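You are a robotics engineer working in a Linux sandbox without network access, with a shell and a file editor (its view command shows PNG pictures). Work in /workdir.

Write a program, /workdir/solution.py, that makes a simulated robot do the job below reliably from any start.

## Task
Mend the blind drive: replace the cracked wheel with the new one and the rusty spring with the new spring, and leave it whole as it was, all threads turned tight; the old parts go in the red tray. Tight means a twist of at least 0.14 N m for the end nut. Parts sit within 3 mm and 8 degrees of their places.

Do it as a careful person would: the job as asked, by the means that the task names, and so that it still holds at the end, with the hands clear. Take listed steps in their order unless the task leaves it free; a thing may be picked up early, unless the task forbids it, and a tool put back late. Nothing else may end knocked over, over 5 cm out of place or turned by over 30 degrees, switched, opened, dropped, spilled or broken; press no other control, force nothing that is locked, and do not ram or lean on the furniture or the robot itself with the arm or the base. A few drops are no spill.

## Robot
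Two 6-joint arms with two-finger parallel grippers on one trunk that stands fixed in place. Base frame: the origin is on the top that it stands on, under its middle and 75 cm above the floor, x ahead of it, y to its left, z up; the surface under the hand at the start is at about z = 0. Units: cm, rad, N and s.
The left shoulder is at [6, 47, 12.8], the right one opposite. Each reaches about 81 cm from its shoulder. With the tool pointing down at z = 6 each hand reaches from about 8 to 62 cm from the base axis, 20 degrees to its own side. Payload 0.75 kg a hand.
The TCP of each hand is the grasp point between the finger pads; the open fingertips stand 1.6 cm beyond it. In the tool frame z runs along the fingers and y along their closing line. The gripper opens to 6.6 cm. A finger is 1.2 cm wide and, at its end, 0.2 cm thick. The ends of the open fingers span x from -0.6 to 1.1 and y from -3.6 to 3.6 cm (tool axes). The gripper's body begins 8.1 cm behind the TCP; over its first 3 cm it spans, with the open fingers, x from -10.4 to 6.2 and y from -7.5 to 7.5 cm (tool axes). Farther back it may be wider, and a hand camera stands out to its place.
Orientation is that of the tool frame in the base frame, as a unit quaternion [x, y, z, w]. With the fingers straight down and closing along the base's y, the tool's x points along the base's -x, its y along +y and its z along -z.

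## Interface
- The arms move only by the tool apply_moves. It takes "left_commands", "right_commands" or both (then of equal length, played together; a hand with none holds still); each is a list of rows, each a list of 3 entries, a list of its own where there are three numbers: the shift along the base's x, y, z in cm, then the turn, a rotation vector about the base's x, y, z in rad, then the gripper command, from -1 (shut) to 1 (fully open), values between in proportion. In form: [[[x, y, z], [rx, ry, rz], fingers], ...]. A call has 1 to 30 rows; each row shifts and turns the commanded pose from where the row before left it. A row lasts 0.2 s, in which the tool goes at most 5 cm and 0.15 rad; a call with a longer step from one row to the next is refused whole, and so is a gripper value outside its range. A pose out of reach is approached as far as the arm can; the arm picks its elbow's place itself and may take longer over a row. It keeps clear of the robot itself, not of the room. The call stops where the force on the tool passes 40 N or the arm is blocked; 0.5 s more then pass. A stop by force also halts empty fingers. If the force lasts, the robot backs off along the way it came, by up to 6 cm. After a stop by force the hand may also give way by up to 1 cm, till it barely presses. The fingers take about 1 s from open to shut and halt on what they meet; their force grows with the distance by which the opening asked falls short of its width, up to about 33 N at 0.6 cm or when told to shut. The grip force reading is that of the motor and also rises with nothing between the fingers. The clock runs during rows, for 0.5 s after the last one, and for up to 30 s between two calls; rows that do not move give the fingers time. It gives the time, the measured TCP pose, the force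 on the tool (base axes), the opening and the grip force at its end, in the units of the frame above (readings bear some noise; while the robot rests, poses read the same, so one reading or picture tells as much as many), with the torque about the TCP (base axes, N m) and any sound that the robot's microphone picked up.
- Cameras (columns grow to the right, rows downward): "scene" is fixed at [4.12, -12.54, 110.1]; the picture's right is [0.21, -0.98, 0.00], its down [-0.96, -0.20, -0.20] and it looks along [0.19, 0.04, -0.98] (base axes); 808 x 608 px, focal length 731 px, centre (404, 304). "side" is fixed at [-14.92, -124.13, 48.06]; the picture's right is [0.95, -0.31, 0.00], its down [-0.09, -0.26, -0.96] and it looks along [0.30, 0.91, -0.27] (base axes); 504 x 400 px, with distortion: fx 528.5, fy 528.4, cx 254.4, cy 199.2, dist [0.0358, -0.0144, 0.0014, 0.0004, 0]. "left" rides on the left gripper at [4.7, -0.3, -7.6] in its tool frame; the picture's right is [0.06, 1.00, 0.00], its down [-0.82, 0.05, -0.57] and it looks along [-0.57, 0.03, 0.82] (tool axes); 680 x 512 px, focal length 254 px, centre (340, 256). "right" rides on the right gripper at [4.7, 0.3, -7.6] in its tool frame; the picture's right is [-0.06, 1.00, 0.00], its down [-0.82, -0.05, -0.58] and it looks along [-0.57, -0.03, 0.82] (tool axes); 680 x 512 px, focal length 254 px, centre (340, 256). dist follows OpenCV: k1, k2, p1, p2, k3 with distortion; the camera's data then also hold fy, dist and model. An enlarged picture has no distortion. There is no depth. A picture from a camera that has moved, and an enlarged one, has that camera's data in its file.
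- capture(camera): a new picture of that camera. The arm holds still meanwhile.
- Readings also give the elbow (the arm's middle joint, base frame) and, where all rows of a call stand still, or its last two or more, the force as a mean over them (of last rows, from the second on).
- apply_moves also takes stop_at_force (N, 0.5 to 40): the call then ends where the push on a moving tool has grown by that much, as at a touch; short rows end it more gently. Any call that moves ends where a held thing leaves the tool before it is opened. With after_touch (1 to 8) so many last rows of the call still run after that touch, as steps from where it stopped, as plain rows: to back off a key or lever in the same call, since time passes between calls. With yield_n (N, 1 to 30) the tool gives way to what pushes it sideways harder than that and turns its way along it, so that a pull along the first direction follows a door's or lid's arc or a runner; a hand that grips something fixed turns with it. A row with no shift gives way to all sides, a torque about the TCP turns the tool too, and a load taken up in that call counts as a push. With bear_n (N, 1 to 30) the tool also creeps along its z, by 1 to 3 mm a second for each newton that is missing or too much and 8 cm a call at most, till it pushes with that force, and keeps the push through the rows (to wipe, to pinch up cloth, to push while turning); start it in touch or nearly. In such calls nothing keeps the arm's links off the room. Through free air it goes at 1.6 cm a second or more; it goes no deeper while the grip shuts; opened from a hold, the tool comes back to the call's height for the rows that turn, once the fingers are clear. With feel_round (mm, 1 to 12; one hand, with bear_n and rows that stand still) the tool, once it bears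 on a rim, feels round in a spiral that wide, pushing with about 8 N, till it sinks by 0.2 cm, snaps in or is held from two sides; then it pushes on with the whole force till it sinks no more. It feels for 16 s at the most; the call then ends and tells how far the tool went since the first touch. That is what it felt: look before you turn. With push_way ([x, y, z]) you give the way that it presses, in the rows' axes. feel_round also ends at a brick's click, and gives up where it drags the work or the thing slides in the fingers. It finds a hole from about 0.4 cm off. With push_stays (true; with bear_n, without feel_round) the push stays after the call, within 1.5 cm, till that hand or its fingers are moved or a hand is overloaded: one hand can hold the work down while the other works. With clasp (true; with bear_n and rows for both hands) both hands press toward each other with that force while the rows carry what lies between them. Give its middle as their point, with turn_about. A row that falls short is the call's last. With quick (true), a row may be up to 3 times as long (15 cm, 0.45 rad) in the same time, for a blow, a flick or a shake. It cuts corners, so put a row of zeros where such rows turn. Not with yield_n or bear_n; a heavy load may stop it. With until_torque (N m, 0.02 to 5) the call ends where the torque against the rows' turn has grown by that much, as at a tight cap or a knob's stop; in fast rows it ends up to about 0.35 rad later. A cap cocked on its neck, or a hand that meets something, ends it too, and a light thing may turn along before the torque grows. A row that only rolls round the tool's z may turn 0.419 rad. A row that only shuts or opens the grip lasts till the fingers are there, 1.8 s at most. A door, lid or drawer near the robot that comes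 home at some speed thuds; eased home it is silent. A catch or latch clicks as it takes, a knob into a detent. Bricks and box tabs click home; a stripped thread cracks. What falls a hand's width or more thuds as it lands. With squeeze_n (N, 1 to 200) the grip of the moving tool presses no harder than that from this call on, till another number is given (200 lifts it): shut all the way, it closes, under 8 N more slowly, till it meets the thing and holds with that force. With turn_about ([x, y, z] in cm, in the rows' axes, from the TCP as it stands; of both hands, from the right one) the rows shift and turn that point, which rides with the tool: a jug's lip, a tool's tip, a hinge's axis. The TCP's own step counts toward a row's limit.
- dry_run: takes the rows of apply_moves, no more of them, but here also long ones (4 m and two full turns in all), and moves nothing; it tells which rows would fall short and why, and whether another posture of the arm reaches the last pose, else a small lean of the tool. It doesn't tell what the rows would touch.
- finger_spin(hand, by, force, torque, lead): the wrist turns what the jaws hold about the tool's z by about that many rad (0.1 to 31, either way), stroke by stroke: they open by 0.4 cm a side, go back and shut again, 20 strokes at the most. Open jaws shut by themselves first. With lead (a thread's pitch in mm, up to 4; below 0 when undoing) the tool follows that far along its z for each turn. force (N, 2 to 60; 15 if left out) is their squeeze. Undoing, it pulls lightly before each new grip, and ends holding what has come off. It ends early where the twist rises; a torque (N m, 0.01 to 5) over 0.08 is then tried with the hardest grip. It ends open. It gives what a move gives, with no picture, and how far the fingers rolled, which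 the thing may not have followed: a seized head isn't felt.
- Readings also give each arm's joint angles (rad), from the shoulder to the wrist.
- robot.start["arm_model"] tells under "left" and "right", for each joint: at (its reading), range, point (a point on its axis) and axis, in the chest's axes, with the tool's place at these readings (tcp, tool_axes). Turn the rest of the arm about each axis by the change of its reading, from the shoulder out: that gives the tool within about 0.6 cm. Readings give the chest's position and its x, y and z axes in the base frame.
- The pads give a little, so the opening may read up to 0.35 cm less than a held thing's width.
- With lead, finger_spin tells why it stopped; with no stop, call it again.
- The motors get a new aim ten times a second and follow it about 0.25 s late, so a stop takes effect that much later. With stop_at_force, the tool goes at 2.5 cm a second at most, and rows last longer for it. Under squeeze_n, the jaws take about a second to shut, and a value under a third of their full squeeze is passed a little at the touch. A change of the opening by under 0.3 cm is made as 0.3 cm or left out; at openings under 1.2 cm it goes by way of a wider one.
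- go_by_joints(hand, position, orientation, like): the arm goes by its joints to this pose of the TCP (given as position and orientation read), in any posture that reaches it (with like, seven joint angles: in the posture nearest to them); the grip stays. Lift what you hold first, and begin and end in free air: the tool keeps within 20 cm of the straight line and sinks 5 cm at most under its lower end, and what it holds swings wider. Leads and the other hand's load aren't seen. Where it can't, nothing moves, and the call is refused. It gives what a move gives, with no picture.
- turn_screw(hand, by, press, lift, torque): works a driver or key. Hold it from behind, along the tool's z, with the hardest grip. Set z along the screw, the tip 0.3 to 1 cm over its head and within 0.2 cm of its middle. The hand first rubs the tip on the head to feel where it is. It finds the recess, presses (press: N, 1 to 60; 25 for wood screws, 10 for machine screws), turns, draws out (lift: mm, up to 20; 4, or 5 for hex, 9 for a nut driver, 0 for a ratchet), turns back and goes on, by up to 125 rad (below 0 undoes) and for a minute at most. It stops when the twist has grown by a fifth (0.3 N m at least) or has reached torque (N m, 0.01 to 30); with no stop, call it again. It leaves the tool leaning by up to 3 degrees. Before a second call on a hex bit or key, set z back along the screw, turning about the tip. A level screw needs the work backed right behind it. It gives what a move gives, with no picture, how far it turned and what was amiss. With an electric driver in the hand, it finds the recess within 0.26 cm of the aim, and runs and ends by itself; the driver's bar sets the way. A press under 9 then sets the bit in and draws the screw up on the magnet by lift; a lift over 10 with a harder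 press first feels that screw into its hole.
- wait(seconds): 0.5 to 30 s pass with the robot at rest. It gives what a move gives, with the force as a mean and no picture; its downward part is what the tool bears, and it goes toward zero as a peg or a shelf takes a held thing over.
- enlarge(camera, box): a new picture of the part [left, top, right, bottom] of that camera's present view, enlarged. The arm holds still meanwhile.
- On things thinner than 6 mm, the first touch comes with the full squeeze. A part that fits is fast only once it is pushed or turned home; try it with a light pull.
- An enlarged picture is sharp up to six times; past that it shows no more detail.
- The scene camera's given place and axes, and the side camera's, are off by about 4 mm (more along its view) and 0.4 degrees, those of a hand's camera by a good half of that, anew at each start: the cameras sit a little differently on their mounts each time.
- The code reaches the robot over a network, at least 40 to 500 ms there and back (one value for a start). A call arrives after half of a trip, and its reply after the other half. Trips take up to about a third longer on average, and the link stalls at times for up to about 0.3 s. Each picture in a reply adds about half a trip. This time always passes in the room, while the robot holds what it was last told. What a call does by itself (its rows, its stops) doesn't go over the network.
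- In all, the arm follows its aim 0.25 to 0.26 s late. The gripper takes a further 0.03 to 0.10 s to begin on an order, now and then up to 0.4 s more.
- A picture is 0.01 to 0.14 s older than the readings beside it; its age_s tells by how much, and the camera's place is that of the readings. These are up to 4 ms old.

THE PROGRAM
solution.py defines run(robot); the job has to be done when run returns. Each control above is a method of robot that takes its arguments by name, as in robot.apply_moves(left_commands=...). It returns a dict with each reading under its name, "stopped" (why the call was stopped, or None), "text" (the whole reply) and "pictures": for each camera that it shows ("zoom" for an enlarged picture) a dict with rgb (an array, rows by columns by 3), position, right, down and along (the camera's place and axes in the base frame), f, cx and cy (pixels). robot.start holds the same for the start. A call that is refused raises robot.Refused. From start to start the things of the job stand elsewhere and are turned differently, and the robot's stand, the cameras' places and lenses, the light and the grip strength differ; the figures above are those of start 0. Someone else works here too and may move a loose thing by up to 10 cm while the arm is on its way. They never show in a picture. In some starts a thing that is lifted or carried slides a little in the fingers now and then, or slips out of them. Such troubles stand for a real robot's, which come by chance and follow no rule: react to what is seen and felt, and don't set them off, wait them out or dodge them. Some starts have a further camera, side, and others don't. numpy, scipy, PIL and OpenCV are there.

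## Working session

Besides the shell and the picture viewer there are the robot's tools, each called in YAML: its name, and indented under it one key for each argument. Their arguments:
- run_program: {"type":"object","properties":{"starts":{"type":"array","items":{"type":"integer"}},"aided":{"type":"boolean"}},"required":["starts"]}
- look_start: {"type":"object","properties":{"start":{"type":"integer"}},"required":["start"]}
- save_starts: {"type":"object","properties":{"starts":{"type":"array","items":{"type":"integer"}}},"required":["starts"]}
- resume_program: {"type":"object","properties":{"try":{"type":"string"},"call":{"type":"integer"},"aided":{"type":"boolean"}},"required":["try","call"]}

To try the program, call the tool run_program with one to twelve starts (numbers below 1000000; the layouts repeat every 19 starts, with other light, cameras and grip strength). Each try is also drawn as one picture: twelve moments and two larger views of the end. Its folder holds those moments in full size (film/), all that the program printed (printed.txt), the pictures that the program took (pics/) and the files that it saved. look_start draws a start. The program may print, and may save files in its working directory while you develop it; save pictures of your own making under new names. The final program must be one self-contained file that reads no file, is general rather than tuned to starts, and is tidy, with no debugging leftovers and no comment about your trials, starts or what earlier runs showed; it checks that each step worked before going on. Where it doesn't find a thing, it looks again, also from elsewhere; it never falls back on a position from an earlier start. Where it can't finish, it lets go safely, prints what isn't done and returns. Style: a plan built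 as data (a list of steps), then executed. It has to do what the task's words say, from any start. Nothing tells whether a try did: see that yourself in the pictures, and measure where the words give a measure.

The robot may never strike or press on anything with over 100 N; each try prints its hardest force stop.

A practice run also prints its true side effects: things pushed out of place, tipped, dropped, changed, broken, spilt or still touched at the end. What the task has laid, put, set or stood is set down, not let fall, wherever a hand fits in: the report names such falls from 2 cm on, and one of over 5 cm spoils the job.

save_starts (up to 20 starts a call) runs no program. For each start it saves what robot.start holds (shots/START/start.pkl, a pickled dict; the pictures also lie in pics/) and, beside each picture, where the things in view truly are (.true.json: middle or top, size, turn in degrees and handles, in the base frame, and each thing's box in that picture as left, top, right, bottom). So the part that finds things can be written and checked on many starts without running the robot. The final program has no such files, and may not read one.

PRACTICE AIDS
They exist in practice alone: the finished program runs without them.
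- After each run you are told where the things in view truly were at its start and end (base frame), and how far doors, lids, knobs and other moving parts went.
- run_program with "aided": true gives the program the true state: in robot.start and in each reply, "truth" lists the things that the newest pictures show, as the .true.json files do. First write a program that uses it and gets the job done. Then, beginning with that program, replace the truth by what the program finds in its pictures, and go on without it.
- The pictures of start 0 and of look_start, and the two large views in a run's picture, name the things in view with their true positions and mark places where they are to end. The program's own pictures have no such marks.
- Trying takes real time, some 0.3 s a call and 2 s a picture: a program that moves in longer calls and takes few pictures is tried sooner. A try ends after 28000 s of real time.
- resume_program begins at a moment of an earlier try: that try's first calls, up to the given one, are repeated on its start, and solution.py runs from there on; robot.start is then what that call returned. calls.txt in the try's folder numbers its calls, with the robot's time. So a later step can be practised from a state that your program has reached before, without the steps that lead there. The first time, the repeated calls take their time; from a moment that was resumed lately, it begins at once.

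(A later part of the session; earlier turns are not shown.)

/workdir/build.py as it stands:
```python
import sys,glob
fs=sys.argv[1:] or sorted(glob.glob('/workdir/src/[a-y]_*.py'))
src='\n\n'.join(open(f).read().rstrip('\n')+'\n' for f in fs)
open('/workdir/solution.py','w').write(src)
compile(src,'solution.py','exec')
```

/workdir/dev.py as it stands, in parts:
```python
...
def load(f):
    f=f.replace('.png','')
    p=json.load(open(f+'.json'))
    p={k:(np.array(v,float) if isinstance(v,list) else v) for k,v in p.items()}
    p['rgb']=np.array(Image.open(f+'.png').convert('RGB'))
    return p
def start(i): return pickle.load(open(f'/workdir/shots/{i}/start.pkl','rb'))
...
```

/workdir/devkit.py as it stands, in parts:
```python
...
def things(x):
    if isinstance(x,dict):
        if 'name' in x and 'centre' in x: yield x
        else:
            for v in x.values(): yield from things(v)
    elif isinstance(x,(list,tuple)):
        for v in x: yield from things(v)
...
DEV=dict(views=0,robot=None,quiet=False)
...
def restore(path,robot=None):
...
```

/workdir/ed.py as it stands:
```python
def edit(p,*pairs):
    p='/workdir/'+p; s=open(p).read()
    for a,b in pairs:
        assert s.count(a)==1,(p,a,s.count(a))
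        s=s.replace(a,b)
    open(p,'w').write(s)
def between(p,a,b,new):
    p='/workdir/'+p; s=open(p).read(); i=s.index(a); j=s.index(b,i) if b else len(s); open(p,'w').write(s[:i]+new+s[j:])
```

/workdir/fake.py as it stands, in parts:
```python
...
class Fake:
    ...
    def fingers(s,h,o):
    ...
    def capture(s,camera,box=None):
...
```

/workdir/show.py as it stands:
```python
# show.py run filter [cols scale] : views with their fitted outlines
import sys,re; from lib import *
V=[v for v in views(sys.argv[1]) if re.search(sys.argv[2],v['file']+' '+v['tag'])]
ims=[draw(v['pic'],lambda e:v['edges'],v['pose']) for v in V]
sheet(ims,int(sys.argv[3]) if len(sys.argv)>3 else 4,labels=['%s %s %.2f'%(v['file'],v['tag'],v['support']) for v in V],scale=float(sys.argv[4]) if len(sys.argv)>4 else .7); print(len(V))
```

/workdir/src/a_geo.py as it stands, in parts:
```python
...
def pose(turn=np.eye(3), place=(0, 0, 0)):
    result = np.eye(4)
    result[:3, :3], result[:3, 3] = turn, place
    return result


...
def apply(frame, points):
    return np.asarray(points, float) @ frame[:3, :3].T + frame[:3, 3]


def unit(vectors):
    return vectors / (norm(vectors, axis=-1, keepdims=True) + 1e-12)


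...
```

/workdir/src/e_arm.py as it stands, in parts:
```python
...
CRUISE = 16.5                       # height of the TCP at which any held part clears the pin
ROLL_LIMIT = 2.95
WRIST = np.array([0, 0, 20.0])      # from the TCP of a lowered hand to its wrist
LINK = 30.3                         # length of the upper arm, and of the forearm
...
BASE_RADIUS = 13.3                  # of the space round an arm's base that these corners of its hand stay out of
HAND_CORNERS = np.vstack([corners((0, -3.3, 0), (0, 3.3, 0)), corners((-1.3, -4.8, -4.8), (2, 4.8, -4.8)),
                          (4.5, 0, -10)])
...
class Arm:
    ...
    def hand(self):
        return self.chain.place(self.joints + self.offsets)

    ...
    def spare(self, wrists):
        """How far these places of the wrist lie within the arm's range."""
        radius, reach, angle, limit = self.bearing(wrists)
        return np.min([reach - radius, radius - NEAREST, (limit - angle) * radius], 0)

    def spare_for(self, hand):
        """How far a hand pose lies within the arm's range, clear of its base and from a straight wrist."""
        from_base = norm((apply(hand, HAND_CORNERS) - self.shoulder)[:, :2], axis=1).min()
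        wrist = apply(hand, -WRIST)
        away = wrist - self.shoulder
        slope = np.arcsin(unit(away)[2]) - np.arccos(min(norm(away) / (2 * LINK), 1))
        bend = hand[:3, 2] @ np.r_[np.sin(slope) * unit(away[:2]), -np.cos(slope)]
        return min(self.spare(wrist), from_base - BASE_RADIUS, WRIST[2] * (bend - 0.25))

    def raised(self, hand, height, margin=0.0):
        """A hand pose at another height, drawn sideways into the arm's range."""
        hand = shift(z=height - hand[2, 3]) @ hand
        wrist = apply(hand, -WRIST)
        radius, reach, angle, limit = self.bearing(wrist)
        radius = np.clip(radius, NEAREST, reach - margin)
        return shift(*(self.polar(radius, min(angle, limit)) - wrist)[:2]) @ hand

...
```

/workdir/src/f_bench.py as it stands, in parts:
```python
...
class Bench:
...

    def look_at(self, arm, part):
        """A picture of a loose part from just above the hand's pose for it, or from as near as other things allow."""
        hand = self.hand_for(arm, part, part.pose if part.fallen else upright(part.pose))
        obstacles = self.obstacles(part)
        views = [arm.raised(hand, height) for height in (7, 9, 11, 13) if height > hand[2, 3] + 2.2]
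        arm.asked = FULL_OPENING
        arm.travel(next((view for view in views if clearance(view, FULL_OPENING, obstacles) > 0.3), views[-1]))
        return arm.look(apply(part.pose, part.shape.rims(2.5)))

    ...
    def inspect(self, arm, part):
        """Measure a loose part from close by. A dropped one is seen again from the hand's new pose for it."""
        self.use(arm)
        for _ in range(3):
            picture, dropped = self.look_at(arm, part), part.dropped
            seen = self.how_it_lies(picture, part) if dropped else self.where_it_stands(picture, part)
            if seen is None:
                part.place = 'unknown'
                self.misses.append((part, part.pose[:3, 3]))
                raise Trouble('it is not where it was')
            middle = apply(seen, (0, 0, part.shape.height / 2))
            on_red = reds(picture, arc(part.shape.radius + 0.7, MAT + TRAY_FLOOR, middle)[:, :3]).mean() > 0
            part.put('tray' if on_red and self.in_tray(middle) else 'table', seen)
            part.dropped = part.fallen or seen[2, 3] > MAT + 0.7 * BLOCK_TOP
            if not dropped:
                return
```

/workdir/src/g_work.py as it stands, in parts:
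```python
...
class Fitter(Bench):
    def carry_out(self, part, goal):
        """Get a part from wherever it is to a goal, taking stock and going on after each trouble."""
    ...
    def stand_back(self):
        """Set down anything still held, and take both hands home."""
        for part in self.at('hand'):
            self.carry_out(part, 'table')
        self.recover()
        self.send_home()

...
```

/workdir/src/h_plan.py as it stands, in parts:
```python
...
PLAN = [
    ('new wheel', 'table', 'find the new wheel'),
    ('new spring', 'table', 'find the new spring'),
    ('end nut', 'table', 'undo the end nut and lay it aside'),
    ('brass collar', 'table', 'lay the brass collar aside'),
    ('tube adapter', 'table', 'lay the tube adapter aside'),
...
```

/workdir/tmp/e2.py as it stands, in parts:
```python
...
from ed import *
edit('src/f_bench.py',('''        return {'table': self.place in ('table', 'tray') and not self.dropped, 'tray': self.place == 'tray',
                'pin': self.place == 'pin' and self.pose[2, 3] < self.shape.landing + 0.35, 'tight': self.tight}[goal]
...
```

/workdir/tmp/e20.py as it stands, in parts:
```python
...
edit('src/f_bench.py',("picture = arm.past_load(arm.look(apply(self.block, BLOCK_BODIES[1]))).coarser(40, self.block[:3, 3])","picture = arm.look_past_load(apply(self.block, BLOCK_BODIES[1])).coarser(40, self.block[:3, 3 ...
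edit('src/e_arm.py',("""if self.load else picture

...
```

```bash
cd /workdir && cut -c1-260 runs/029_start7617/trace.txt | grep -v "truth" | head -220
```

```text
[344] ===== tube adapter unknown -> table
[346]    see tube adapter find_part 0.31 47 at [19.47 33.88  0.63] tilt [ 3.2 -3.5] off [ 1.2 -9.6 -0.   3.5  3.2  0.1]
[346]    see tube adapter find_part 0.34 53 at [20.26 34.65  0.47] tilt [-9.4  9.8] off [ 9.2 -1.8 -1.6  1.  -3.1  0.7]
[347]    see tube adapter find_part 0.31 48 at [ 7.19 13.24  0.49] tilt [ 0.7 -0.8] off [ 0.8  6.  -1.   0.8  0.7 -0. ]
[347]    see tube adapter find_part 0.28 44 at [ 7.68 13.28  0.38] tilt [-4.8 11.3] off [ 5.6  6.4 -2.1 -0.5  1.5 -0.3]
[350]    see tube adapter find_part 0.21 32 at [ 6.82 11.62  0.43] tilt [-0.  3.] off [-2.5  3.  -1.7 -3.  -0.   0. ]
[350]    see tube adapter find_part 0.21 32 at [ 7.59 11.7   0.42] tilt [-12.3   1.7] off [ 5.2  3.9 -1.9 -1.7  0.2 -0.4]
[351]    see tube adapter find_part 0.24 37 at [19.68 33.83  0.68] tilt [-0.4 -3.5] off [-0.3 -8.3  1.   3.5 -0.4  0. ]
[351]    see tube adapter find_part 0.29 45 at [20.42 34.34  0.42] tilt [-11.7   1.8] off [ 7.  -3.2 -1.7 -1.8  0.8 -0.4]
[353] l move [32.77 38.7  22.  ]  miss [ 0.9  0.5  1.8 -0.1 -0.3  0.1] F [-2.  1. -2.] open 6.6
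[355] l move [13.99 26.47 22.  ]  miss [-0.6  0.   0.9 -0.3 -0.   0.3] F [-1.  2. -2.] open 6.6
[357] l move [24.39 18.37 22.  ]  miss [-0.8 -1.2 -2.1  0.2  0.1 -0.2] F [-1.  2. -2.] open 6.6
[359] l move [30.87  8.27 22.  ]  miss [-1.3  0.7 -0.8  0.1 -0.1 -0.1] F [-3.  4. -2.] open 6.6
[361] l move [45.64 27.84 22.  ]  miss [ 1.1  0.7  1.7 -0.1 -0.2  0.4] F [-5.  2. -3.] open 6.6
[363] l move [27.77 43.69 21.  ]  miss [-1.5  1.8  5.3 -0.4 -0.9  0.1] F [ 2. -0.  1.] open 6.6
[364] r move [ 32.75 -38.75  22.  ]  miss [ 0.1  0.2 -2.3 -0.3  0.5 -0.2] F [-3. -1. -2.] open 6.6
[366] r move [ 13.97 -26.52  22.  ]  miss [-1.9  0.1  0.5  0.4 -0.1  0.1] F [-2. -2. -1.] open 6.6
[368] r move [ 24.37 -18.41  22.  ]  miss [-0.6  1.  -1.8 -0.2  0.2  0.6] F [-2. -2. -3.] open 6.6
[370] r move [30.85 -8.31 22.  ]  miss [ 1.8 -1.4 -1.9 -0.2  0.  -0.2] F [-3. -5. -2.] open 6.6
[372] r move [ 45.62 -27.88  22.  ]  miss [ 0.3  0.6  1.5 -0.1 -0.   0.1] F [-4. -2. -3.] open 6.6
[374] r move [ 27.75 -43.73  21.  ]  miss [ 1.1  1.6  1.8  0.1 -0.4  0.1] F [3. 1. 1.] open 6.6
[379]    fallen tube adapter [24.43 14.21  2.38] axis [-0.62  0.78 -0.05]
[379] ===== tube adapter table -> table
[379]    hand_for [24.17 14.53  3.22] z [ 0.27 -0.34 -0.9 ] lean 0.45 to part 1.17 clear -0.3 spare 2.0
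[381] l move [24.17 14.53  7.  ]  miss [-2.4  1.4 -6.9  1.1  0.5 -0.5] F [0. 0. 2.] open 6.6
[382]    lies tube adapter (array([23.09, 13.35,  1.4 ]), 'axis', array([-0.82, -0.58, -0.03]), 'tilt 92')
[382]    hand_for [22.98 13.27  2.32] z [ 0.12  0.09 -0.99] lean 0.15 to part 1.46 clear -0.9 spare 4.7
[385] l move [22.98 13.27 13.  ]  miss [ 0.6  0.3 -2.7  0.1  0.1  0.1] F [ 1. -1.  2.] open 6.6
[386]    lies tube adapter (array([24.09, 12.7 ,  4.82]), 'axis', array([-0.55,  0.82, -0.15]), 'tilt 99')
[386]    hand_for [23.87 13.04  5.65] z [ 0.24 -0.36 -0.9 ] lean 0.45 to part 1.27 clear 0.7 spare 3.7
[387] l move [23.87 13.04  9.  ]  miss [-1.  -1.1  1.7  0.   0.2 -0. ] F [-0. -0.  2.] open 6.6
[388]    lies tube adapter (array([24.1 , 12.87,  4.61]), 'axis', array([-0.57,  0.81, -0.12]), 'tilt 97')
[388]    hand_for [23.87 13.2   5.44] z [ 0.25 -0.36 -0.9 ] lean 0.45 to part 1.24 clear 0.6 spare 3.6
[389] l move [23.87 13.2   8.95]  miss [ 0.1 -0.1 -0.2  0.1  0.   0. ] F [ 0. -1. -0.] open 4.9
[390] l move [23.87 13.2   6.34]  miss [ 0.1 -0.8 -0.4 -0.1  0.2  0.3] F [ 0. -0.  2.] open 4.9
[391] l move [23.87 13.2   5.74]  miss [-0.5 -0.5  0.3 -0.2  0.3  0.3] F [-0. -0.  2.] open 4.9
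[392] l move [23.87 13.2   5.44]  miss [ 0.7 -0.1  0.5 -0.1  0.   0.2] F [ 0. -1.  2.] open 4.9
[393] l fingers (0,) 3.42
[394] l move [23.96 13.22  9.41]  miss [ 0.6 -1.1  2.8 -0.6 -0.1 -0.1] F [-1. -1. -3.] open 3.42
[394] ===== tube adapter hand -> table
[395]    spot [38.   6.4  0.6]
[395]    hand_for [38.53  6.72  3.58] z [-0.59 -0.35 -0.73] lean 0.75 to part 0.75 clear 1.7 spare 3.2
[396] l move [38.53  6.72  8.08]  miss [-0.   0.4 -5.4  0.8 -0.   0.1] F [ 0. -0.  2.] open 3.42
[397] l move [38.53  6.72  4.58]  miss [ 0.1  0.2 -0.7  0.2 -0.2 -0. ] F [ 1. -0.  2.] open 3.42
[398] l move [38.53  6.72  3.68] touch miss [ 0.2  0.3  0.1  0.3  0.  -0. ] F [0. 1. 2.] open 3.42
[399] l move [38.53  6.72  3.38] touch miss [ 0.6 -0.1  0.5  0.2 -0.2 -0. ] F [1. 0. 2.] open 3.42
[400] l move [38.53  6.72  3.08] touch miss [ 0.7 -0.3  3.2 -0.2 -0.1  0. ] F [ 1. -1.  5.] open 3.42
[401] l move [38.53  6.72  2.78] touch miss [ 0.8 -0.3  6.  -0.6  0.2  0. ] F [0. 0. 8.] open 3.42
[403] l fingers (4.818,) 4.81
[404] l move [38.66  6.74  7.25]  miss [ 0.8  0.  -2.   0.1 -0.1  0.1] F [-1.  0. -3.] open 4.81
[404]    hand_for [38.84  6.83  4.89] z [ 0. -0. -1.] lean 0.00 to part 0.00 clear 2.2 spare 5.7
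[405] l move [38.84  6.83  9.  ]  miss [-0.4  0.7  2.1 -0.1 -0.1  0. ] F [1. 0. 2.] open 6.6
[406]    lies tube adapter (array([38.92,  7.  ,  2.32]), 'axis', array([0., 0., 1.]), 'tilt 0')
[407] l move [38.92  6.99  7.  ]  miss [-1.6  0.2 -2.8  0.1  0.  -0.4] F [ 1. -1.  1.] open 6.6
[408]    see tube adapter where_it_stands 0.65 96 at [38.9   6.94  0.51] tilt [ 0.1 -0.2] off [-0.2 -0.5 -0.7  0.2  0.1  0. ]
[408]    see tube adapter where_it_stands 0.58 87 at [38.95  7.01  0.5 ] tilt [-0.6 -1.6] off [ 0.3  0.2 -0.8 -9.4  5.7  0.1]
[408] ===== new wheel unknown -> table
[409] l move [27.77 43.69 21.  ]  miss [-2.2  0.   6.1  0.1 -1.4 -0. ] F [ 2. -0.  2.] open 6.6
[411]    see new wheel find_part 0.16 46 at [ 6.7  11.97  0.44] tilt [3.2 3.1] off [ -0.6 -11.2  -1.6  -3.1   3.2   0. ]
[411]    see new wheel find_part 0.19 54 at [ 7.68 13.09  0.8 ] tilt [ 7.8 12.2] off [ 9.2 -0.   1.9 -1.4  1.5 -0.1]
[415] l move [32.77 38.7  22.  ]  miss [ 2.1 -0.4 -4.2  0.1  1.   0.1] F [-2.  1. -2.] open 6.6
[417] l move [13.99 26.47 22.  ]  miss [ 0.9 -1.2  1.2 -0.3 -0.1  0.2] F [-1.  2. -2.] open 6.6
[419]    see new wheel find_part 0.09 24 at [20.95 11.3   0.56] tilt [1.9 1.7] off [ 0.8 -2.2 -0.8 -1.7  1.9  0. ]
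[419]    see new wheel find_part 0.13 36 at [20.91 10.99  0.79] tilt [-13.4   0.6] off [ 0.4 -5.4  1.5 -0.6 -0.9 -0.1]
[420] l move [24.39 18.37 22.  ]  miss [ 1.   1.5  0.  -0.1  0.  -0.1] F [-2.  2. -3.] open 6.6
[422] l move [30.87  8.27 22.  ]  miss [ 0.3  0.  -2.6  0.1  0.2 -0.1] F [-3.  6. -2.] open 6.6
[424] l move [45.64 27.84 22.  ]  miss [-0.3  0.3  1.1  0.3  0.1  0.2] F [-5.  2. -2.] open 6.6
[426] l move [27.77 43.69 21.  ]  miss [-2.8 -0.1  3.2 -0.3 -1.  -0. ] F [ 2. -1.  1.] open 6.6
[427] r move [ 32.75 -38.75  22.  ]  miss [-0.9 -1.7 -2.6 -0.3  0.4 -0.2] F [-3. -2. -2.] open 6.6
[429] r move [ 13.97 -26.52  22.  ]  miss [ 0.9 -2.4  2.4  0.1 -0.  -0.2] F [-0. -3. -2.] open 6.6
[431] r move [ 24.37 -18.41  22.  ]  miss [-0.1  2.  -1.8 -0.1 -0.   0.5] F [-1. -2. -2.] open 6.6
[433] r move [30.85 -8.31 22.  ]  miss [ 0.7 -0.6 -0.8 -0.1  0.1 -0.3] F [-2. -4. -2.] open 6.6
[435] r move [ 45.62 -27.88  22.  ]  miss [ 1.  -0.5 -0.   0.1  0.2 -0.1] F [-5. -2. -2.] open 6.6
[437] r move [ 27.75 -43.73  21.  ]  miss [-1.3  0.1 -0.6 -0.   0.   0.1] F [3. 1. 2.] open 6.6
[442]    fallen new wheel [ 7.95 13.05  2.59] axis [ 0.96 -0.29  0.02]
[442] ===== new wheel table -> table
[442]    hand_for [ 7.79 13.1   3.25] z [-0.65  0.2  -0.73] lean 0.75 to part 0.80 clear 1.9 spare 4.4
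[444] l move [ 7.79 13.1   7.  ]  miss [ 2.8 -0.8 -7.8  1.1  0.  -0.2] F [-0. -0.  2.] open 6.6
[445]    lies new wheel (array([ 7.88, 12.76,  2.34]), 'axis', array([ 0.96, -0.29,  0.05]), 'tilt 87')
[445]    hand_for [ 7.72 12.81  2.98] z [-0.65  0.2  -0.73] lean 0.75 to part 0.77 clear 1.7 spare 4.2
[446] l move [ 7.72 12.81  7.  ]  miss [ 1.3 -1.7  0.9 -0.4  0.1  0.1] F [-0.  1. -2.] open 6.6
[447]    lies new wheel (array([ 7.9 , 12.72,  2.35]), 'axis', array([ 0.95, -0.3 ,  0.04]), 'tilt 88')
[447]    hand_for [ 7.74 12.77  2.99] z [-0.65  0.21 -0.73] lean 0.75 to part 0.78 clear 1.7 spare 4.2
[448] l move [ 7.74 12.77  7.  ]  miss [ 0.2  0.5  0.1 -0.   0.1 -0.1] F [-0.  2.  0.] open 6.6
[449]    lies new wheel (array([ 7.91, 12.73,  2.37]), 'axis', array([ 0.95, -0.3 ,  0.04]), 'tilt 88')
[449]    hand_for [ 7.75 12.78  3.02] z [-0.65  0.21 -0.73] lean 0.75 to part 0.78 clear 1.7 spare 4.2
[450] l move [ 7.75 12.78  7.12]  miss [-0.4 -0.1 -0.7 -0.   0.3 -0.2] F [-0.  3. -0.] open 6.1
[451] l move [ 7.75 12.78  3.92]  miss [-1.1 -1.   0.7 -0.1 -0.2 -0.1] F [-0. -1.  2.] open 6.1
[452] l move [ 7.75 12.78  3.32]  miss [ 0.2  0.6 -0.3 -0.  -0.2  0.2] F [-0. -1.  2.] open 6.1
[453] l move [ 7.75 12.78  3.02]  miss [ 0.  -1.5 -0.3 -0.  -0.   0.1] F [-0.  4.  1.] open 6.1
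[454] l move [ 7.75 12.78  3.02]  miss [-0.4  0.   0.4  0.1 -0.   0.2] F [ 1. -4. -2.] open 6.1
[455] l fingers (0,) 4.57
[456] l move [ 7.73 12.83  7.05]  miss [ 0.2  2.5 -1.4  0.2 -0.1 -0. ] F [ 0. -0. -3.] open 4.57
[456] ===== new wheel hand -> table
[457]    spot [38.  20.   0.6]
[457]    hand_for [38.6  19.66  1.82] z [-0.59  0.33 -0.73] lean 0.75 to part 0.75 clear 0.0 spare 2.7
[459] l move [38.6  19.66  6.32]  miss [-65.5 -12.2  98.9 -22.   10.8 -23.8] F [-4.  4. -0.] open 4.57
[459] ===== recover
[460] l fingers (0,) 4.57
[460] ===== new wheel hand -> table
[461]    spot [28.4 22.4  0.6]
[461]    hand_for [29.09 22.41  1.82] z [-0.68 -0.01 -0.73] lean 0.75 to part 0.75 clear 0.0 spare 13.5
[463] l move [29.09 22.41  6.32]  miss [ 0.7 -2.   0.7 -0.  -0.3  0.2] F [-0. -1.  1.] open 4.57
[464] l move [29.09 22.41  2.82]  miss [-0.8  0.5  0.4 -0.2  0.2 -0. ] F [-0. -0.  2.] open 4.57
[465] l move [29.09 22.41  1.92] touch miss [-0.7 -0.9 -0.7 -0.1 -0.1 -0.2] F [1. 0. 3.] open 4.57
[466] l move [29.09 22.41  1.62] touch miss [-0.6 -1.   2.2 -0.2  0.1 -0.3] F [-3.  2.  6.] open 4.57
[467] l move [29.09 22.41  1.32] touch miss [-0.7 -0.8  4.9 -0.8  0.4 -0. ] F [ 4. -1. 12.] open 4.57
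[469] l fingers (5.994,) 5.97
[470] l move [29.02 22.33  6.21]  miss [ 0.2  0.2 -0.8  0.2  0.2 -0. ] F [ 0. -0. -3.] open 5.97
[470]    hand_for [28.37 22.31  3.65] z [ 0. -0. -1.] lean 0.00 to part 0.00 clear 2.1 spare 11.0
[471] l move [28.37 22.31  7.  ]  miss [-3.3  0.5  0.1 -0.2  0.1 -0.2] F [-0. -1.  2.] open 6.56
[472]    lies new wheel (array([28.43, 22.39,  1.83]), 'axis', array([-0.01,  0.  ,  1.  ]), 'tilt 0')
[473] l move [28.44 22.38  7.  ]  miss [-0.6  1.1 -0.5  0.1  0.  -0.1] F [-3.  2. -1.] open 6.56
[474]    see new wheel where_it_stands 0.80 213 at [28.44 22.4   0.54] tilt [-0.3  0. ] off [-0.1  0.2  0.1 -0.  -0.3  0. ]
[474]    see new wheel where_it_stands 0.80 212 at [28.44 22.4   0.53] tilt [-0.3 -0. ] off [-0.   0.2  0.1  0.  12.3 -0. ]
[474] ===== recover
[475] l fingers (np.float64(6.6),) 6.56
[476] l move [28.4  22.48 16.5 ] touch miss [ 0.7  0.7  2.2 -0.  -0.1  0.1] F [-0.  1. -2.] open 6.56
[477] l move [27.77 43.69 21.  ]  miss [-0.2  0.8  4.7 -0.2 -0.9 -0. ] F [-0. -0. -3.] open 6.56
```

View /workdir/runs/029_start7617/film.png

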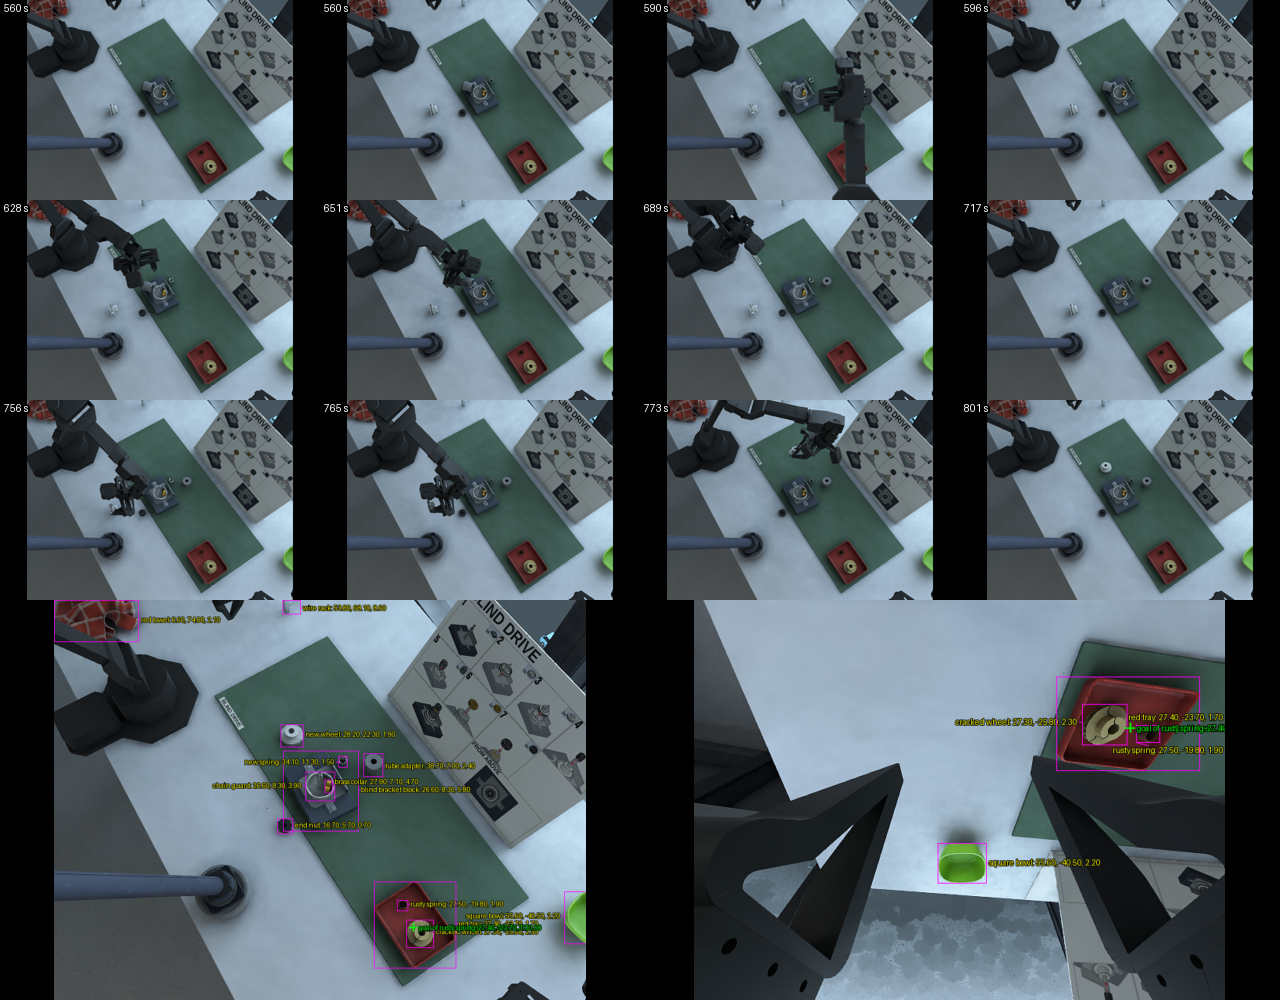

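```bash
cd /workdir && cat > tmp/q.py <<'EOF'
import pickle,sys,numpy as np
np.set_printoptions(suppress=True,linewidth=200,precision=3)
f=open(sys.argv[1]+'/log.pkl','rb'); L=[]
while True:
    try: L.append(pickle.load(f))
    except EOFError: break
for n,name,k,r in L:
    if int(sys.argv[2])<=n<=int(sys.argv[3]):
        print(n,name,len(k.get('left_commands',k.get('right_commands',[]))),r.get('stopped'),r.get('left_joint angles'),r.get('left_position'))
        if len(sys.argv)>4: print(r['text'][:700])
EOF
python3 tmp/q.py runs/029_start7617 456 463 t; python3 - <<'EOF'
import pickle,glob
s=pickle.load(open(sorted(glob.glob('/workdir/shots/*/start.pkl'))[0],'rb'))
print(s['arm_model']['left'])
EOF
python3 show.py runs/029_start7617 lies 4 .6
```

```text
456 apply_moves 5 None [1.199, 0.367, 0.0, 1.805, 0.559, 1.534, -2.492] [7.82, 13.23, 7.39]
time_s: 764.8
left_position: [7.82, 13.23, 7.39]
left_orientation: [0.912, -0.168, -0.37, -0.055]
left_wrist_force: [0.2, -0.3, -3.1]
left_wrist_torque: [-0.1, -0.04, 0.04]
left_opening: 4.57
left_gripper_force: 17.9
left_joint angles: [1.199, 0.367, 0.0, 1.805, 0.559, 1.534, -2.492]
left_elbow: [11.92, 31.81, 38.7]
right_position: [27.96, -44.41, 20.75]
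right_orientation: [-0.106, 0.994, -0.031, 0.01]
right_wrist_force: [0.4, 1.1, 1.5]
right_wrist_torque: [0.04, 0.02, -0.06]
right_opening: 6.6
right_gripper_force: 0.1
right_joint angles: [0.175, -0.468, 0.0, 2.091, -0.065, 1.503, -0.035]
right_elbow: [-2.1, -48.38, 42.31]
left joints allow a turn about the tool's z of: [0.524, -5.411]
chest
457 capture 0 None None None
taken
458 apply_moves 30 None [0.737, 0.581, 0.0, 1.098, 0.23, 2.19, -0.393] [31.7, 18.68, 16.88]
time_s: 771.2
left_position: [31.7, 18.68, 16.88]
left_orientation: [0.521, 0.769, -0.049, -0.366]
left_wrist_force: [-4.2, 3.4, -1.5]
left_wrist_torque: [-0.07, 0.03, 0.01]
left_opening: 4.57
left_gripper_force: 17.6
left_joint angles: [0.737, 0.581, 0.0, 1.098, 0.23, 2.19, -0.393]
left_elbow: [21.9, 32.6, 34.61]
left hand out of reach, approached as far as the arm can: row 28 (row 28: joint 5 at its end (1 is at the shoulder); short by 1.2 cm and 0.105 rad)
right_position: [27.96, -44.42, 20.75]
right_orientation: [-0.106, 0.994, -0.031, 0.01]
right_wrist_force: [0.1, 0.5, 0.6]
right_wrist_torque: [-0.01, -0.01, -0.03]
right_opening: 6.6
right_gripper_force: 0.1
right_joint angles: [0.175,
459 apply_moves 11 None [0.731, 0.588, 0.0, 1.089, 0.223, 2.19, -0.356] [32.03, 18.79, 16.75]
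time_s: 771.9
left_position: [32.03, 18.79, 16.75]
left_orientation: [0.504, 0.781, -0.04, -0.367]
left_wrist_force: [-4.2, 4.0, -0.2]
left_wrist_torque: [-0.06, 0.01, -0.01]
left_opening: 4.57
left_gripper_force: 17.5
left_joint angles: [0.731, 0.588, 0.0, 1.089, 0.223, 2.19, -0.356]
left_elbow: [22.08, 32.61, 34.5]
left hand out of reach, approached as far as the arm can: row 1 (row 1: joint 5 at its end (1 is at the shoulder); short by 0.5 cm and 0.035 rad)
right_position: [27.95, -44.42, 20.75]
right_orientation: [-0.106, 0.994, -0.031, 0.01]
right_wrist_force: [-0.1, 0.5, 0.2]
right_wrist_torque: [0.03, 0.0, -0.02]
right_opening: 6.6
right_gripper_force: 0.0
right_joint angles: [0.175, 
460 apply_moves 2 None [0.731, 0.588, 0.0, 1.087, 0.223, 2.19, -0.354] [32.06, 18.79, 16.75]
time_s: 772.9
left_position: [32.06, 18.79, 16.75]
left_orientation: [0.504, 0.781, -0.04, -0.366]
left_wrist_force: [-5.4, 4.2, -1.5]
left_mean force: [-4.51, 4.03, -1.27]
left_wrist_torque: [-0.08, -0.03, 0.0]
left_opening: 4.57
left_gripper_force: 17.7
left_joint angles: [0.731, 0.588, 0.0, 1.087, 0.223, 2.19, -0.354]
left_elbow: [22.1, 32.6, 34.41]
right_position: [27.95, -44.42, 20.75]
right_orientation: [-0.106, 0.994, -0.031, 0.01]
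right_wrist_force: [-0.3, -0.1, 0.2]
right_mean force: [0.55, 0.19, 0.14]
right_wrist_torque: [-0.01, -0.02, -0.04]
right_opening: 6.6
right_gripper_force: 0.1
right_joint angles: [0.175, -0.468, 0.0, 2.091, -0.065, 1.503, -0.037]
right_elbow: [-2.1, -48.38
461 capture 0 None None None
taken
462 go_by_joints 0 None [0.731, 0.588, 0.0, 1.087, 0.225, 2.189, -0.354] [32.07, 18.75, 16.73]
time_s: 773.8
left_position: [32.07, 18.75, 16.73]
left_orientation: [0.504, 0.782, -0.041, -0.365]
left_wrist_force: [1.3, -1.2, -1.1]
left_wrist_torque: [0.05, 0.03, -0.03]
left_opening: 4.57
left_gripper_force: 18.0
left_joint angles: [0.731, 0.588, 0.0, 1.087, 0.225, 2.189, -0.354]
left_elbow: [22.1, 32.6, 34.41]
right_position: [27.95, -44.42, 20.75]
right_orientation: [-0.106, 0.994, -0.031, 0.01]
right_wrist_force: [0.7, -0.1, -0.8]
right_wrist_torque: [-0.01, 0.01, -0.02]
right_opening: 6.6
right_gripper_force: 0.1
right_joint angles: [0.175, -0.468, 0.0, 2.091, -0.065, 1.503, -0.037]
right_elbow: [-2.1, -48.38, 42.31]
chest position: [0.01, -0.02, 12.81]
chest axes: [[1.0, 0.0, 0.0]
463 apply_moves 17 None [0.585, 0.463, 0.0, 1.658, 0.4, 1.682, 0.452] [29.15, 22.41, 6.89]
time_s: 777.8
left_position: [29.15, 22.41, 6.89]
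left_orientation: [0.018, 0.928, -0.011, -0.372]
left_wrist_force: [-0.1, -1.1, 1.3]
left_wrist_torque: [0.04, 0.07, 0.03]
left_opening: 4.57
left_gripper_force: 17.6
left_joint angles: [0.585, 0.463, 0.0, 1.658, 0.4, 1.682, 0.452]
left_elbow: [21.61, 36.71, 37.0]
right_position: [27.95, -44.42, 20.76]
right_orientation: [-0.106, 0.994, -0.031, 0.01]
right_wrist_force: [0.8, 0.8, 0.1]
right_wrist_torque: [-0.04, -0.02, 0.0]
right_opening: 6.6
right_gripper_force: 0.0
right_joint angles: [0.175, -0.468, 0.0, 2.091, -0.065, 1.503, -0.037]
right_elbow: [-2.1, -48.38, 42.31]
left joints allow a turn about the tool's z of: [3.491, -2.618]
chest po
{'at': [0.31364, -0.06388, 0.0, 1.62717, -0.00017, 1.59977, 0.31172], 'range': [[-3.05433, 3.05433], [-1.81514, 1.22173], [0.0, 0.0], [0.03491, 3.10669], [-3.05433, 3.05433], [-1.8326, 2.19911], [-3.05433, 3.05433]], 'point': [[6.0, 47.0, -4.8], [6.0, 47.0, 0.0], [6.0, 47.0, 0.0], [9.83, 45.76, 30.32], [28.85, 39.59, 30.47], [38.36, 36.5, 30.55], [38.15, 36.57, 20.08]], 'axis': [[0.0, 0.0, -1.0], [0.3086, 0.9512, 0.0], [0.0, 0.0, 0.0], [0.3086, 0.9512, 0.0], [-0.9512, 0.3086, -0.0075], [0.3086, 0.9512, 0.0001], [0.0204, -0.0068, 0.9998]], 'slides': [False, False, False, False, False, False, False], 'tcp': [37.96, 36.64, 10.58], 'tool_axes': [[-0.9998, 0.0012, 0.0196], [0.0013, 1.0, 0.0068], [-0.0196, 0.0068, -0.9998]]}Traceback (most recent call last):
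  File "/workdir/show.py", line 5, in <module>
    sheet(ims,int(sys.argv[3]) if len(sys.argv)>3 else 4,labels=['%s %s %.2f'%(v['file'],v['tag'],v['support']) for v in V],scale=float(sys.argv[4]) if len(sys.argv)>4 else .7); print(len(V))
    ~~~~~^^^^^^^^^^^^^^^^^^^^^^^^^^^^^^^^^^^^^^^^^^^^^^^^^^^^^^^^^^^^^^^^^^^^^^^^^^^^^^^^^^^^^^^^^^^^^^^^^^^^^^^^^^^^^^^^^^^^^^^^^^^^^^^^^^^^^^^^^^^^^^^^^^^^^^^^^^^^^^^^^^^^^^^
  File "/workdir/lib.py", line 16, in sheet
    h=max(i.shape[0] for i in ims); w=max(i.shape[1] for i in ims); W=np.zeros((h*((len(ims)+cols-1)//cols),w*cols,3),np.uint8)
ValueError: max() iterable argument is empty
```

View /workdir/tmp/a.png

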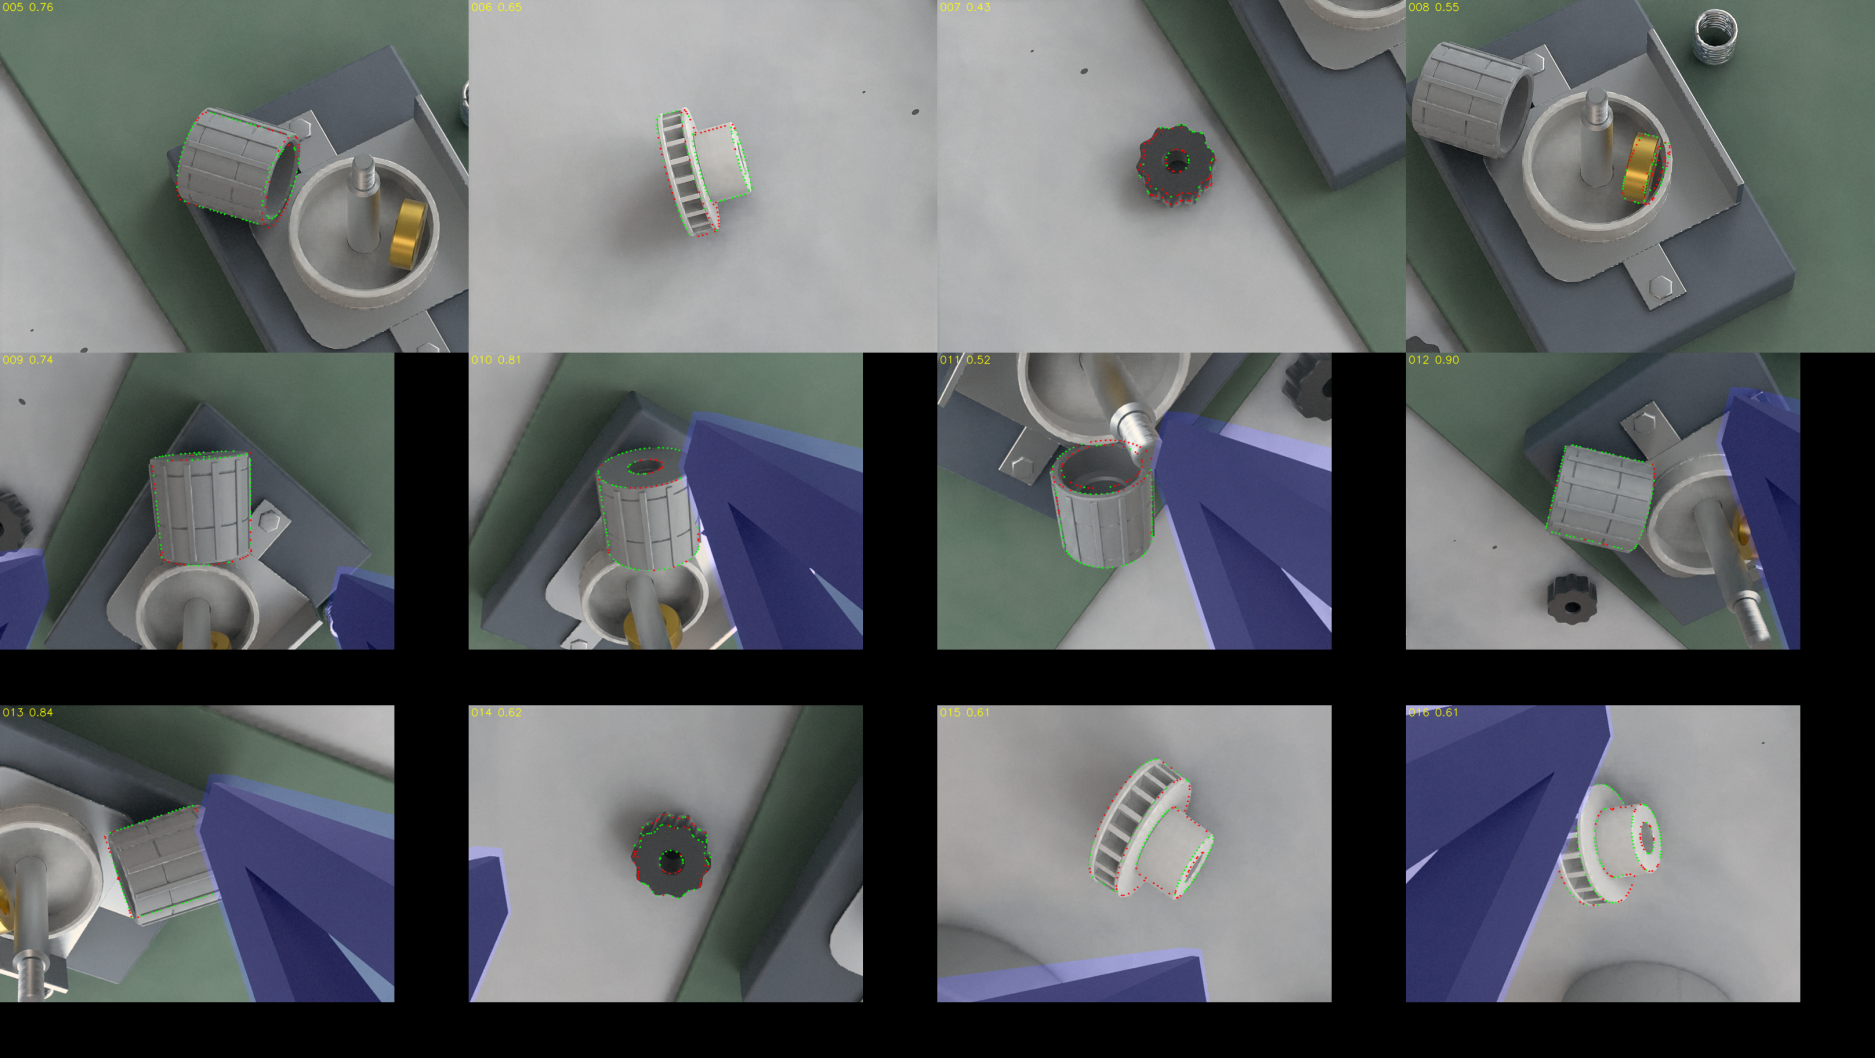

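```bash
cd /workdir && cat > tmp/e3.py <<'EOF'
import sys; sys.path.insert(0,'/workdir')
from ed import *
between('src/e_arm.py','    def spare_for(self','    def raised(self','''    def bend(self, hand):
        """The wrist's angle from the forearm down to the fingers."""
        away = apply(hand, -WRIST) - self.shoulder
        slope = np.arcsin(unit(away)[2]) - np.arccos(min(norm(away) / (2 * LINK), 1))
        return slope + np.arctan2(-hand[2, 2], hand[:2, 2] @ unit(away[:2]))

    def spare_for(self, hand):
        """How far a hand pose lies within the range of the arm and of its wrist, and clear of the arm's base."""
        from_base = norm((apply(hand, HAND_CORNERS) - self.shoulder)[:, :2], axis=1).min()
        bend = min(self.bend(hand) - LEAST_BEND, MOST_BEND - self.bend(self.raised(hand, CRUISE)))
        return min(self.spare(apply(hand, -WRIST)), from_base - BASE_RADIUS, WRIST[2] * bend)

''')
edit('src/e_arm.py',('''ROLL_LIMIT = 2.95
''','''ROLL_LIMIT, LEAST_BEND, MOST_BEND = 2.95, 0.25, 2.1
'''))
edit('src/f_bench.py',('''    def look_at(self, arm, part):
        """A picture of a loose part from just above the hand's pose for it, or from as near as other things allow."""
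''','''    def look_at(self, arm, part, above):
        """A picture of a loose part from at least so far above the hand's pose for it, and clear of other things."""
'''),
('''for height in (7, 9, 11, 13) if height > hand[2, 3] + 2.2]''','''for height in np.arange(7, CRUISE, 2) if height > hand[2, 3] + above]'''),
('''        for _ in range(3):
            picture, dropped = self.look_at(arm, part), part.dropped
''','''        for above in (7, 3, 2):
            dropped = part.dropped
            picture = self.look_at(arm, part, above if dropped else 2)
'''))
EOF
python3 tmp/e3.py; grep -n "def look_at" -A12 src/f_bench.py; python3 show.py 029_start7617 lies 4 .6
```

```text
362:    def look_at(self, arm, part, above):
363-        """A picture of a loose part from at least so far above the hand's pose for it, and clear of other things."""
364-        hand = self.hand_for(arm, part, part.pose if part.fallen else upright(part.pose))
365-        obstacles = self.obstacles(part)
366-        views = [arm.raised(hand, height) for height in np.arange(7, CRUISE, 2) if height > hand[2, 3] + above]
367-        arm.asked = FULL_OPENING
368-        arm.travel(next((view for view in views if clearance(view, FULL_OPENING, obstacles) > 0.3), views[-1]))
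369-        return arm.look(apply(part.pose, part.shape.rims(2.5)))
370-
371-    def where_it_stands(self, picture, part):
372-        """The pose of an upright part near its place, or None."""
373-        seen = self.measure(picture, part, [upright(part.pose)], SLOPES, 2.5, give=0.015, support=0.4)
374-        if seen is not None and part.shape.coiled:
8
```

View /workdir/tmp/a.png

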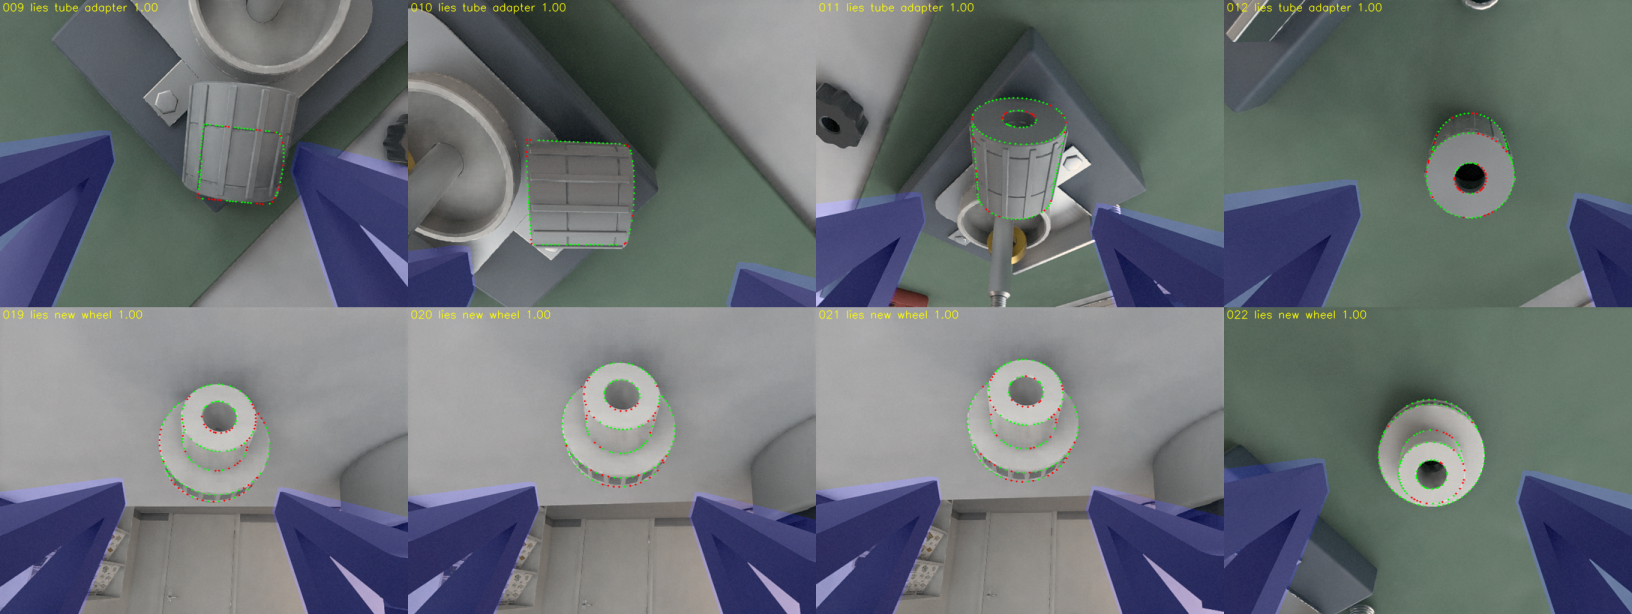

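```bash
cd /workdir && cat > tmp/e4.py <<'EOF'
import sys; sys.path.insert(0,'/workdir')
from ed import *
edit('src/f_bench.py',('''[arm.raised(hand, height) for height in np.arange(7, CRUISE, 2) if height > hand[2, 3] + above]''','''[arm.raised(hand, max(hand[2, 3] + above, 7) + more) for more in (0, 2, 4, 6)]'''))
EOF
python3 tmp/e4.py
cat > tmp/probe.py <<'EOF'
def run(robot):
    import glob
    DEV['first']=sorted(glob.glob('/workdir/runs/025_start7617/pics/*_scene.png'))[1]
    F=restore('/workdir/runs/027_start7617/s299.pkl',robot)
    for n in ('tube adapter','end nut','new spring'):
        p=F.parts[n]; p.place='unknown'; p.dropped=True
    for name,goal,_ in PLAN[7:]:
        try: F.carry_out(F.parts[name],goal); print(name,'ok',F.parts[name].pose[:3,3])
        except Trouble as t: print(name,t); break
    F.stand_back()
    F.robot.capture(camera='scene')
EOF
python3 build.py src/[a-y]_*.py devkit.py tmp/probe.py
```

```text
(no output)
```

resume_program:
  try: "027_start7617"
  call: 299
  aided: true

```text
start 7617: the program ran to its end; ended at 1140 s after 495 calls; force stops 0; side effects: none; picture: runs/030_start7617/film.png
truly, at the start (base frame, cm): blind bracket block middle [26.6, 8.3, 5.8], turned -94.0 degrees; chain guard middle [26.6, 8.3, 3.9], turned -94.0 degrees; new wheel middle [21.7, 24.6, 1.9], turned 158.0 degrees; new spring middle [32.1, 26.1, 1.5], turned 166.0 degrees; tube adapter middle [26.6, 8.3, 6.5], turned -94.0 degrees; brass collar middle [26.6, 8.3, 8.7], turned -94.0 degrees; end nut middle [26.6, 8.3, 10.0], turned -94.0 degrees; cracked wheel middle [26.6, 8.3, 4.7], turned -94.0 degrees; red tray top [27.3, -23.8, 1.0], turned -89.0 degrees; green work board middle [34.1, 4.3, 0.3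], turned -89.0 degrees; red tray middle [27.3, -23.8, 1.7], turned -89.0 degrees; blind drive leaflet middle [61.6, -0.9, 13.3], turned -89.0 degrees; square bowl middle [55.6, -40.5, 2.2], turned -79.0 degrees
truly, at the end (base frame, cm): blind bracket block middle [26.6, 8.3, 5.8], turned -94.0 degrees; chain guard middle [26.7, 8.3, 3.9], turned -94.0 degrees; new wheel middle [26.7, 8.3, 4.7], turned -174.0 degrees; new spring middle [26.7, 8.4, 6.9], turned 100.0 degrees; tube adapter middle [26.6, 8.3, 6.5], turned -29.0 degrees; brass collar middle [26.6, 8.3, 8.8], turned -108.0 degrees; end nut middle [14.6, 23.8, 0.7], turned -122.0 degrees; cracked wheel middle [27.3, -25.8, 2.3], turned -59.0 degrees; rusty spring middle [27.5, -19.8, 1.9], turned 45.0 degrees; red tray top [27.4, -23.7, 1.0], turned -89.0 degrees; square bowl middle [48.9, 60.7, 17.1], turned -76.0 degrees; red tray middle [27.4, -23.7, 1.7], turned -89.0 degrees; square bowl middle [55.6, -40.5, 2.2], turned -79.0 degrees; square bowl middle [48.0, 73.7, 17.2], turned -94.0 degrees; wire rack middle [53.8, 68.1, 8.6], turned -88.0 degrees; red towel middle [6.6, 74.0, 2.1], its own corners [[9.6, 79.1, 0.1], [11.0, 67.7, 0.1], [6.4, 70.2, 3.7], [3.9, 84.6, 0.1]], 27% lying open
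new wheel ok [0.04 0.03 2.76]
new spring ok [-0.01  0.03  5.32]
tube adapter ok [ 0.01 -0.01  4.18]
brass collar ok [ 0.02 -0.01  7.63]
end nut: it met no seat
end nut: it met no ground
end nut: it met no seat
end nut: it met no seat
end nut: it met no seat
end nut: it met no seat
end nut: it met no seat
end nut: it met no seat
end nut gave up on the end nut
```

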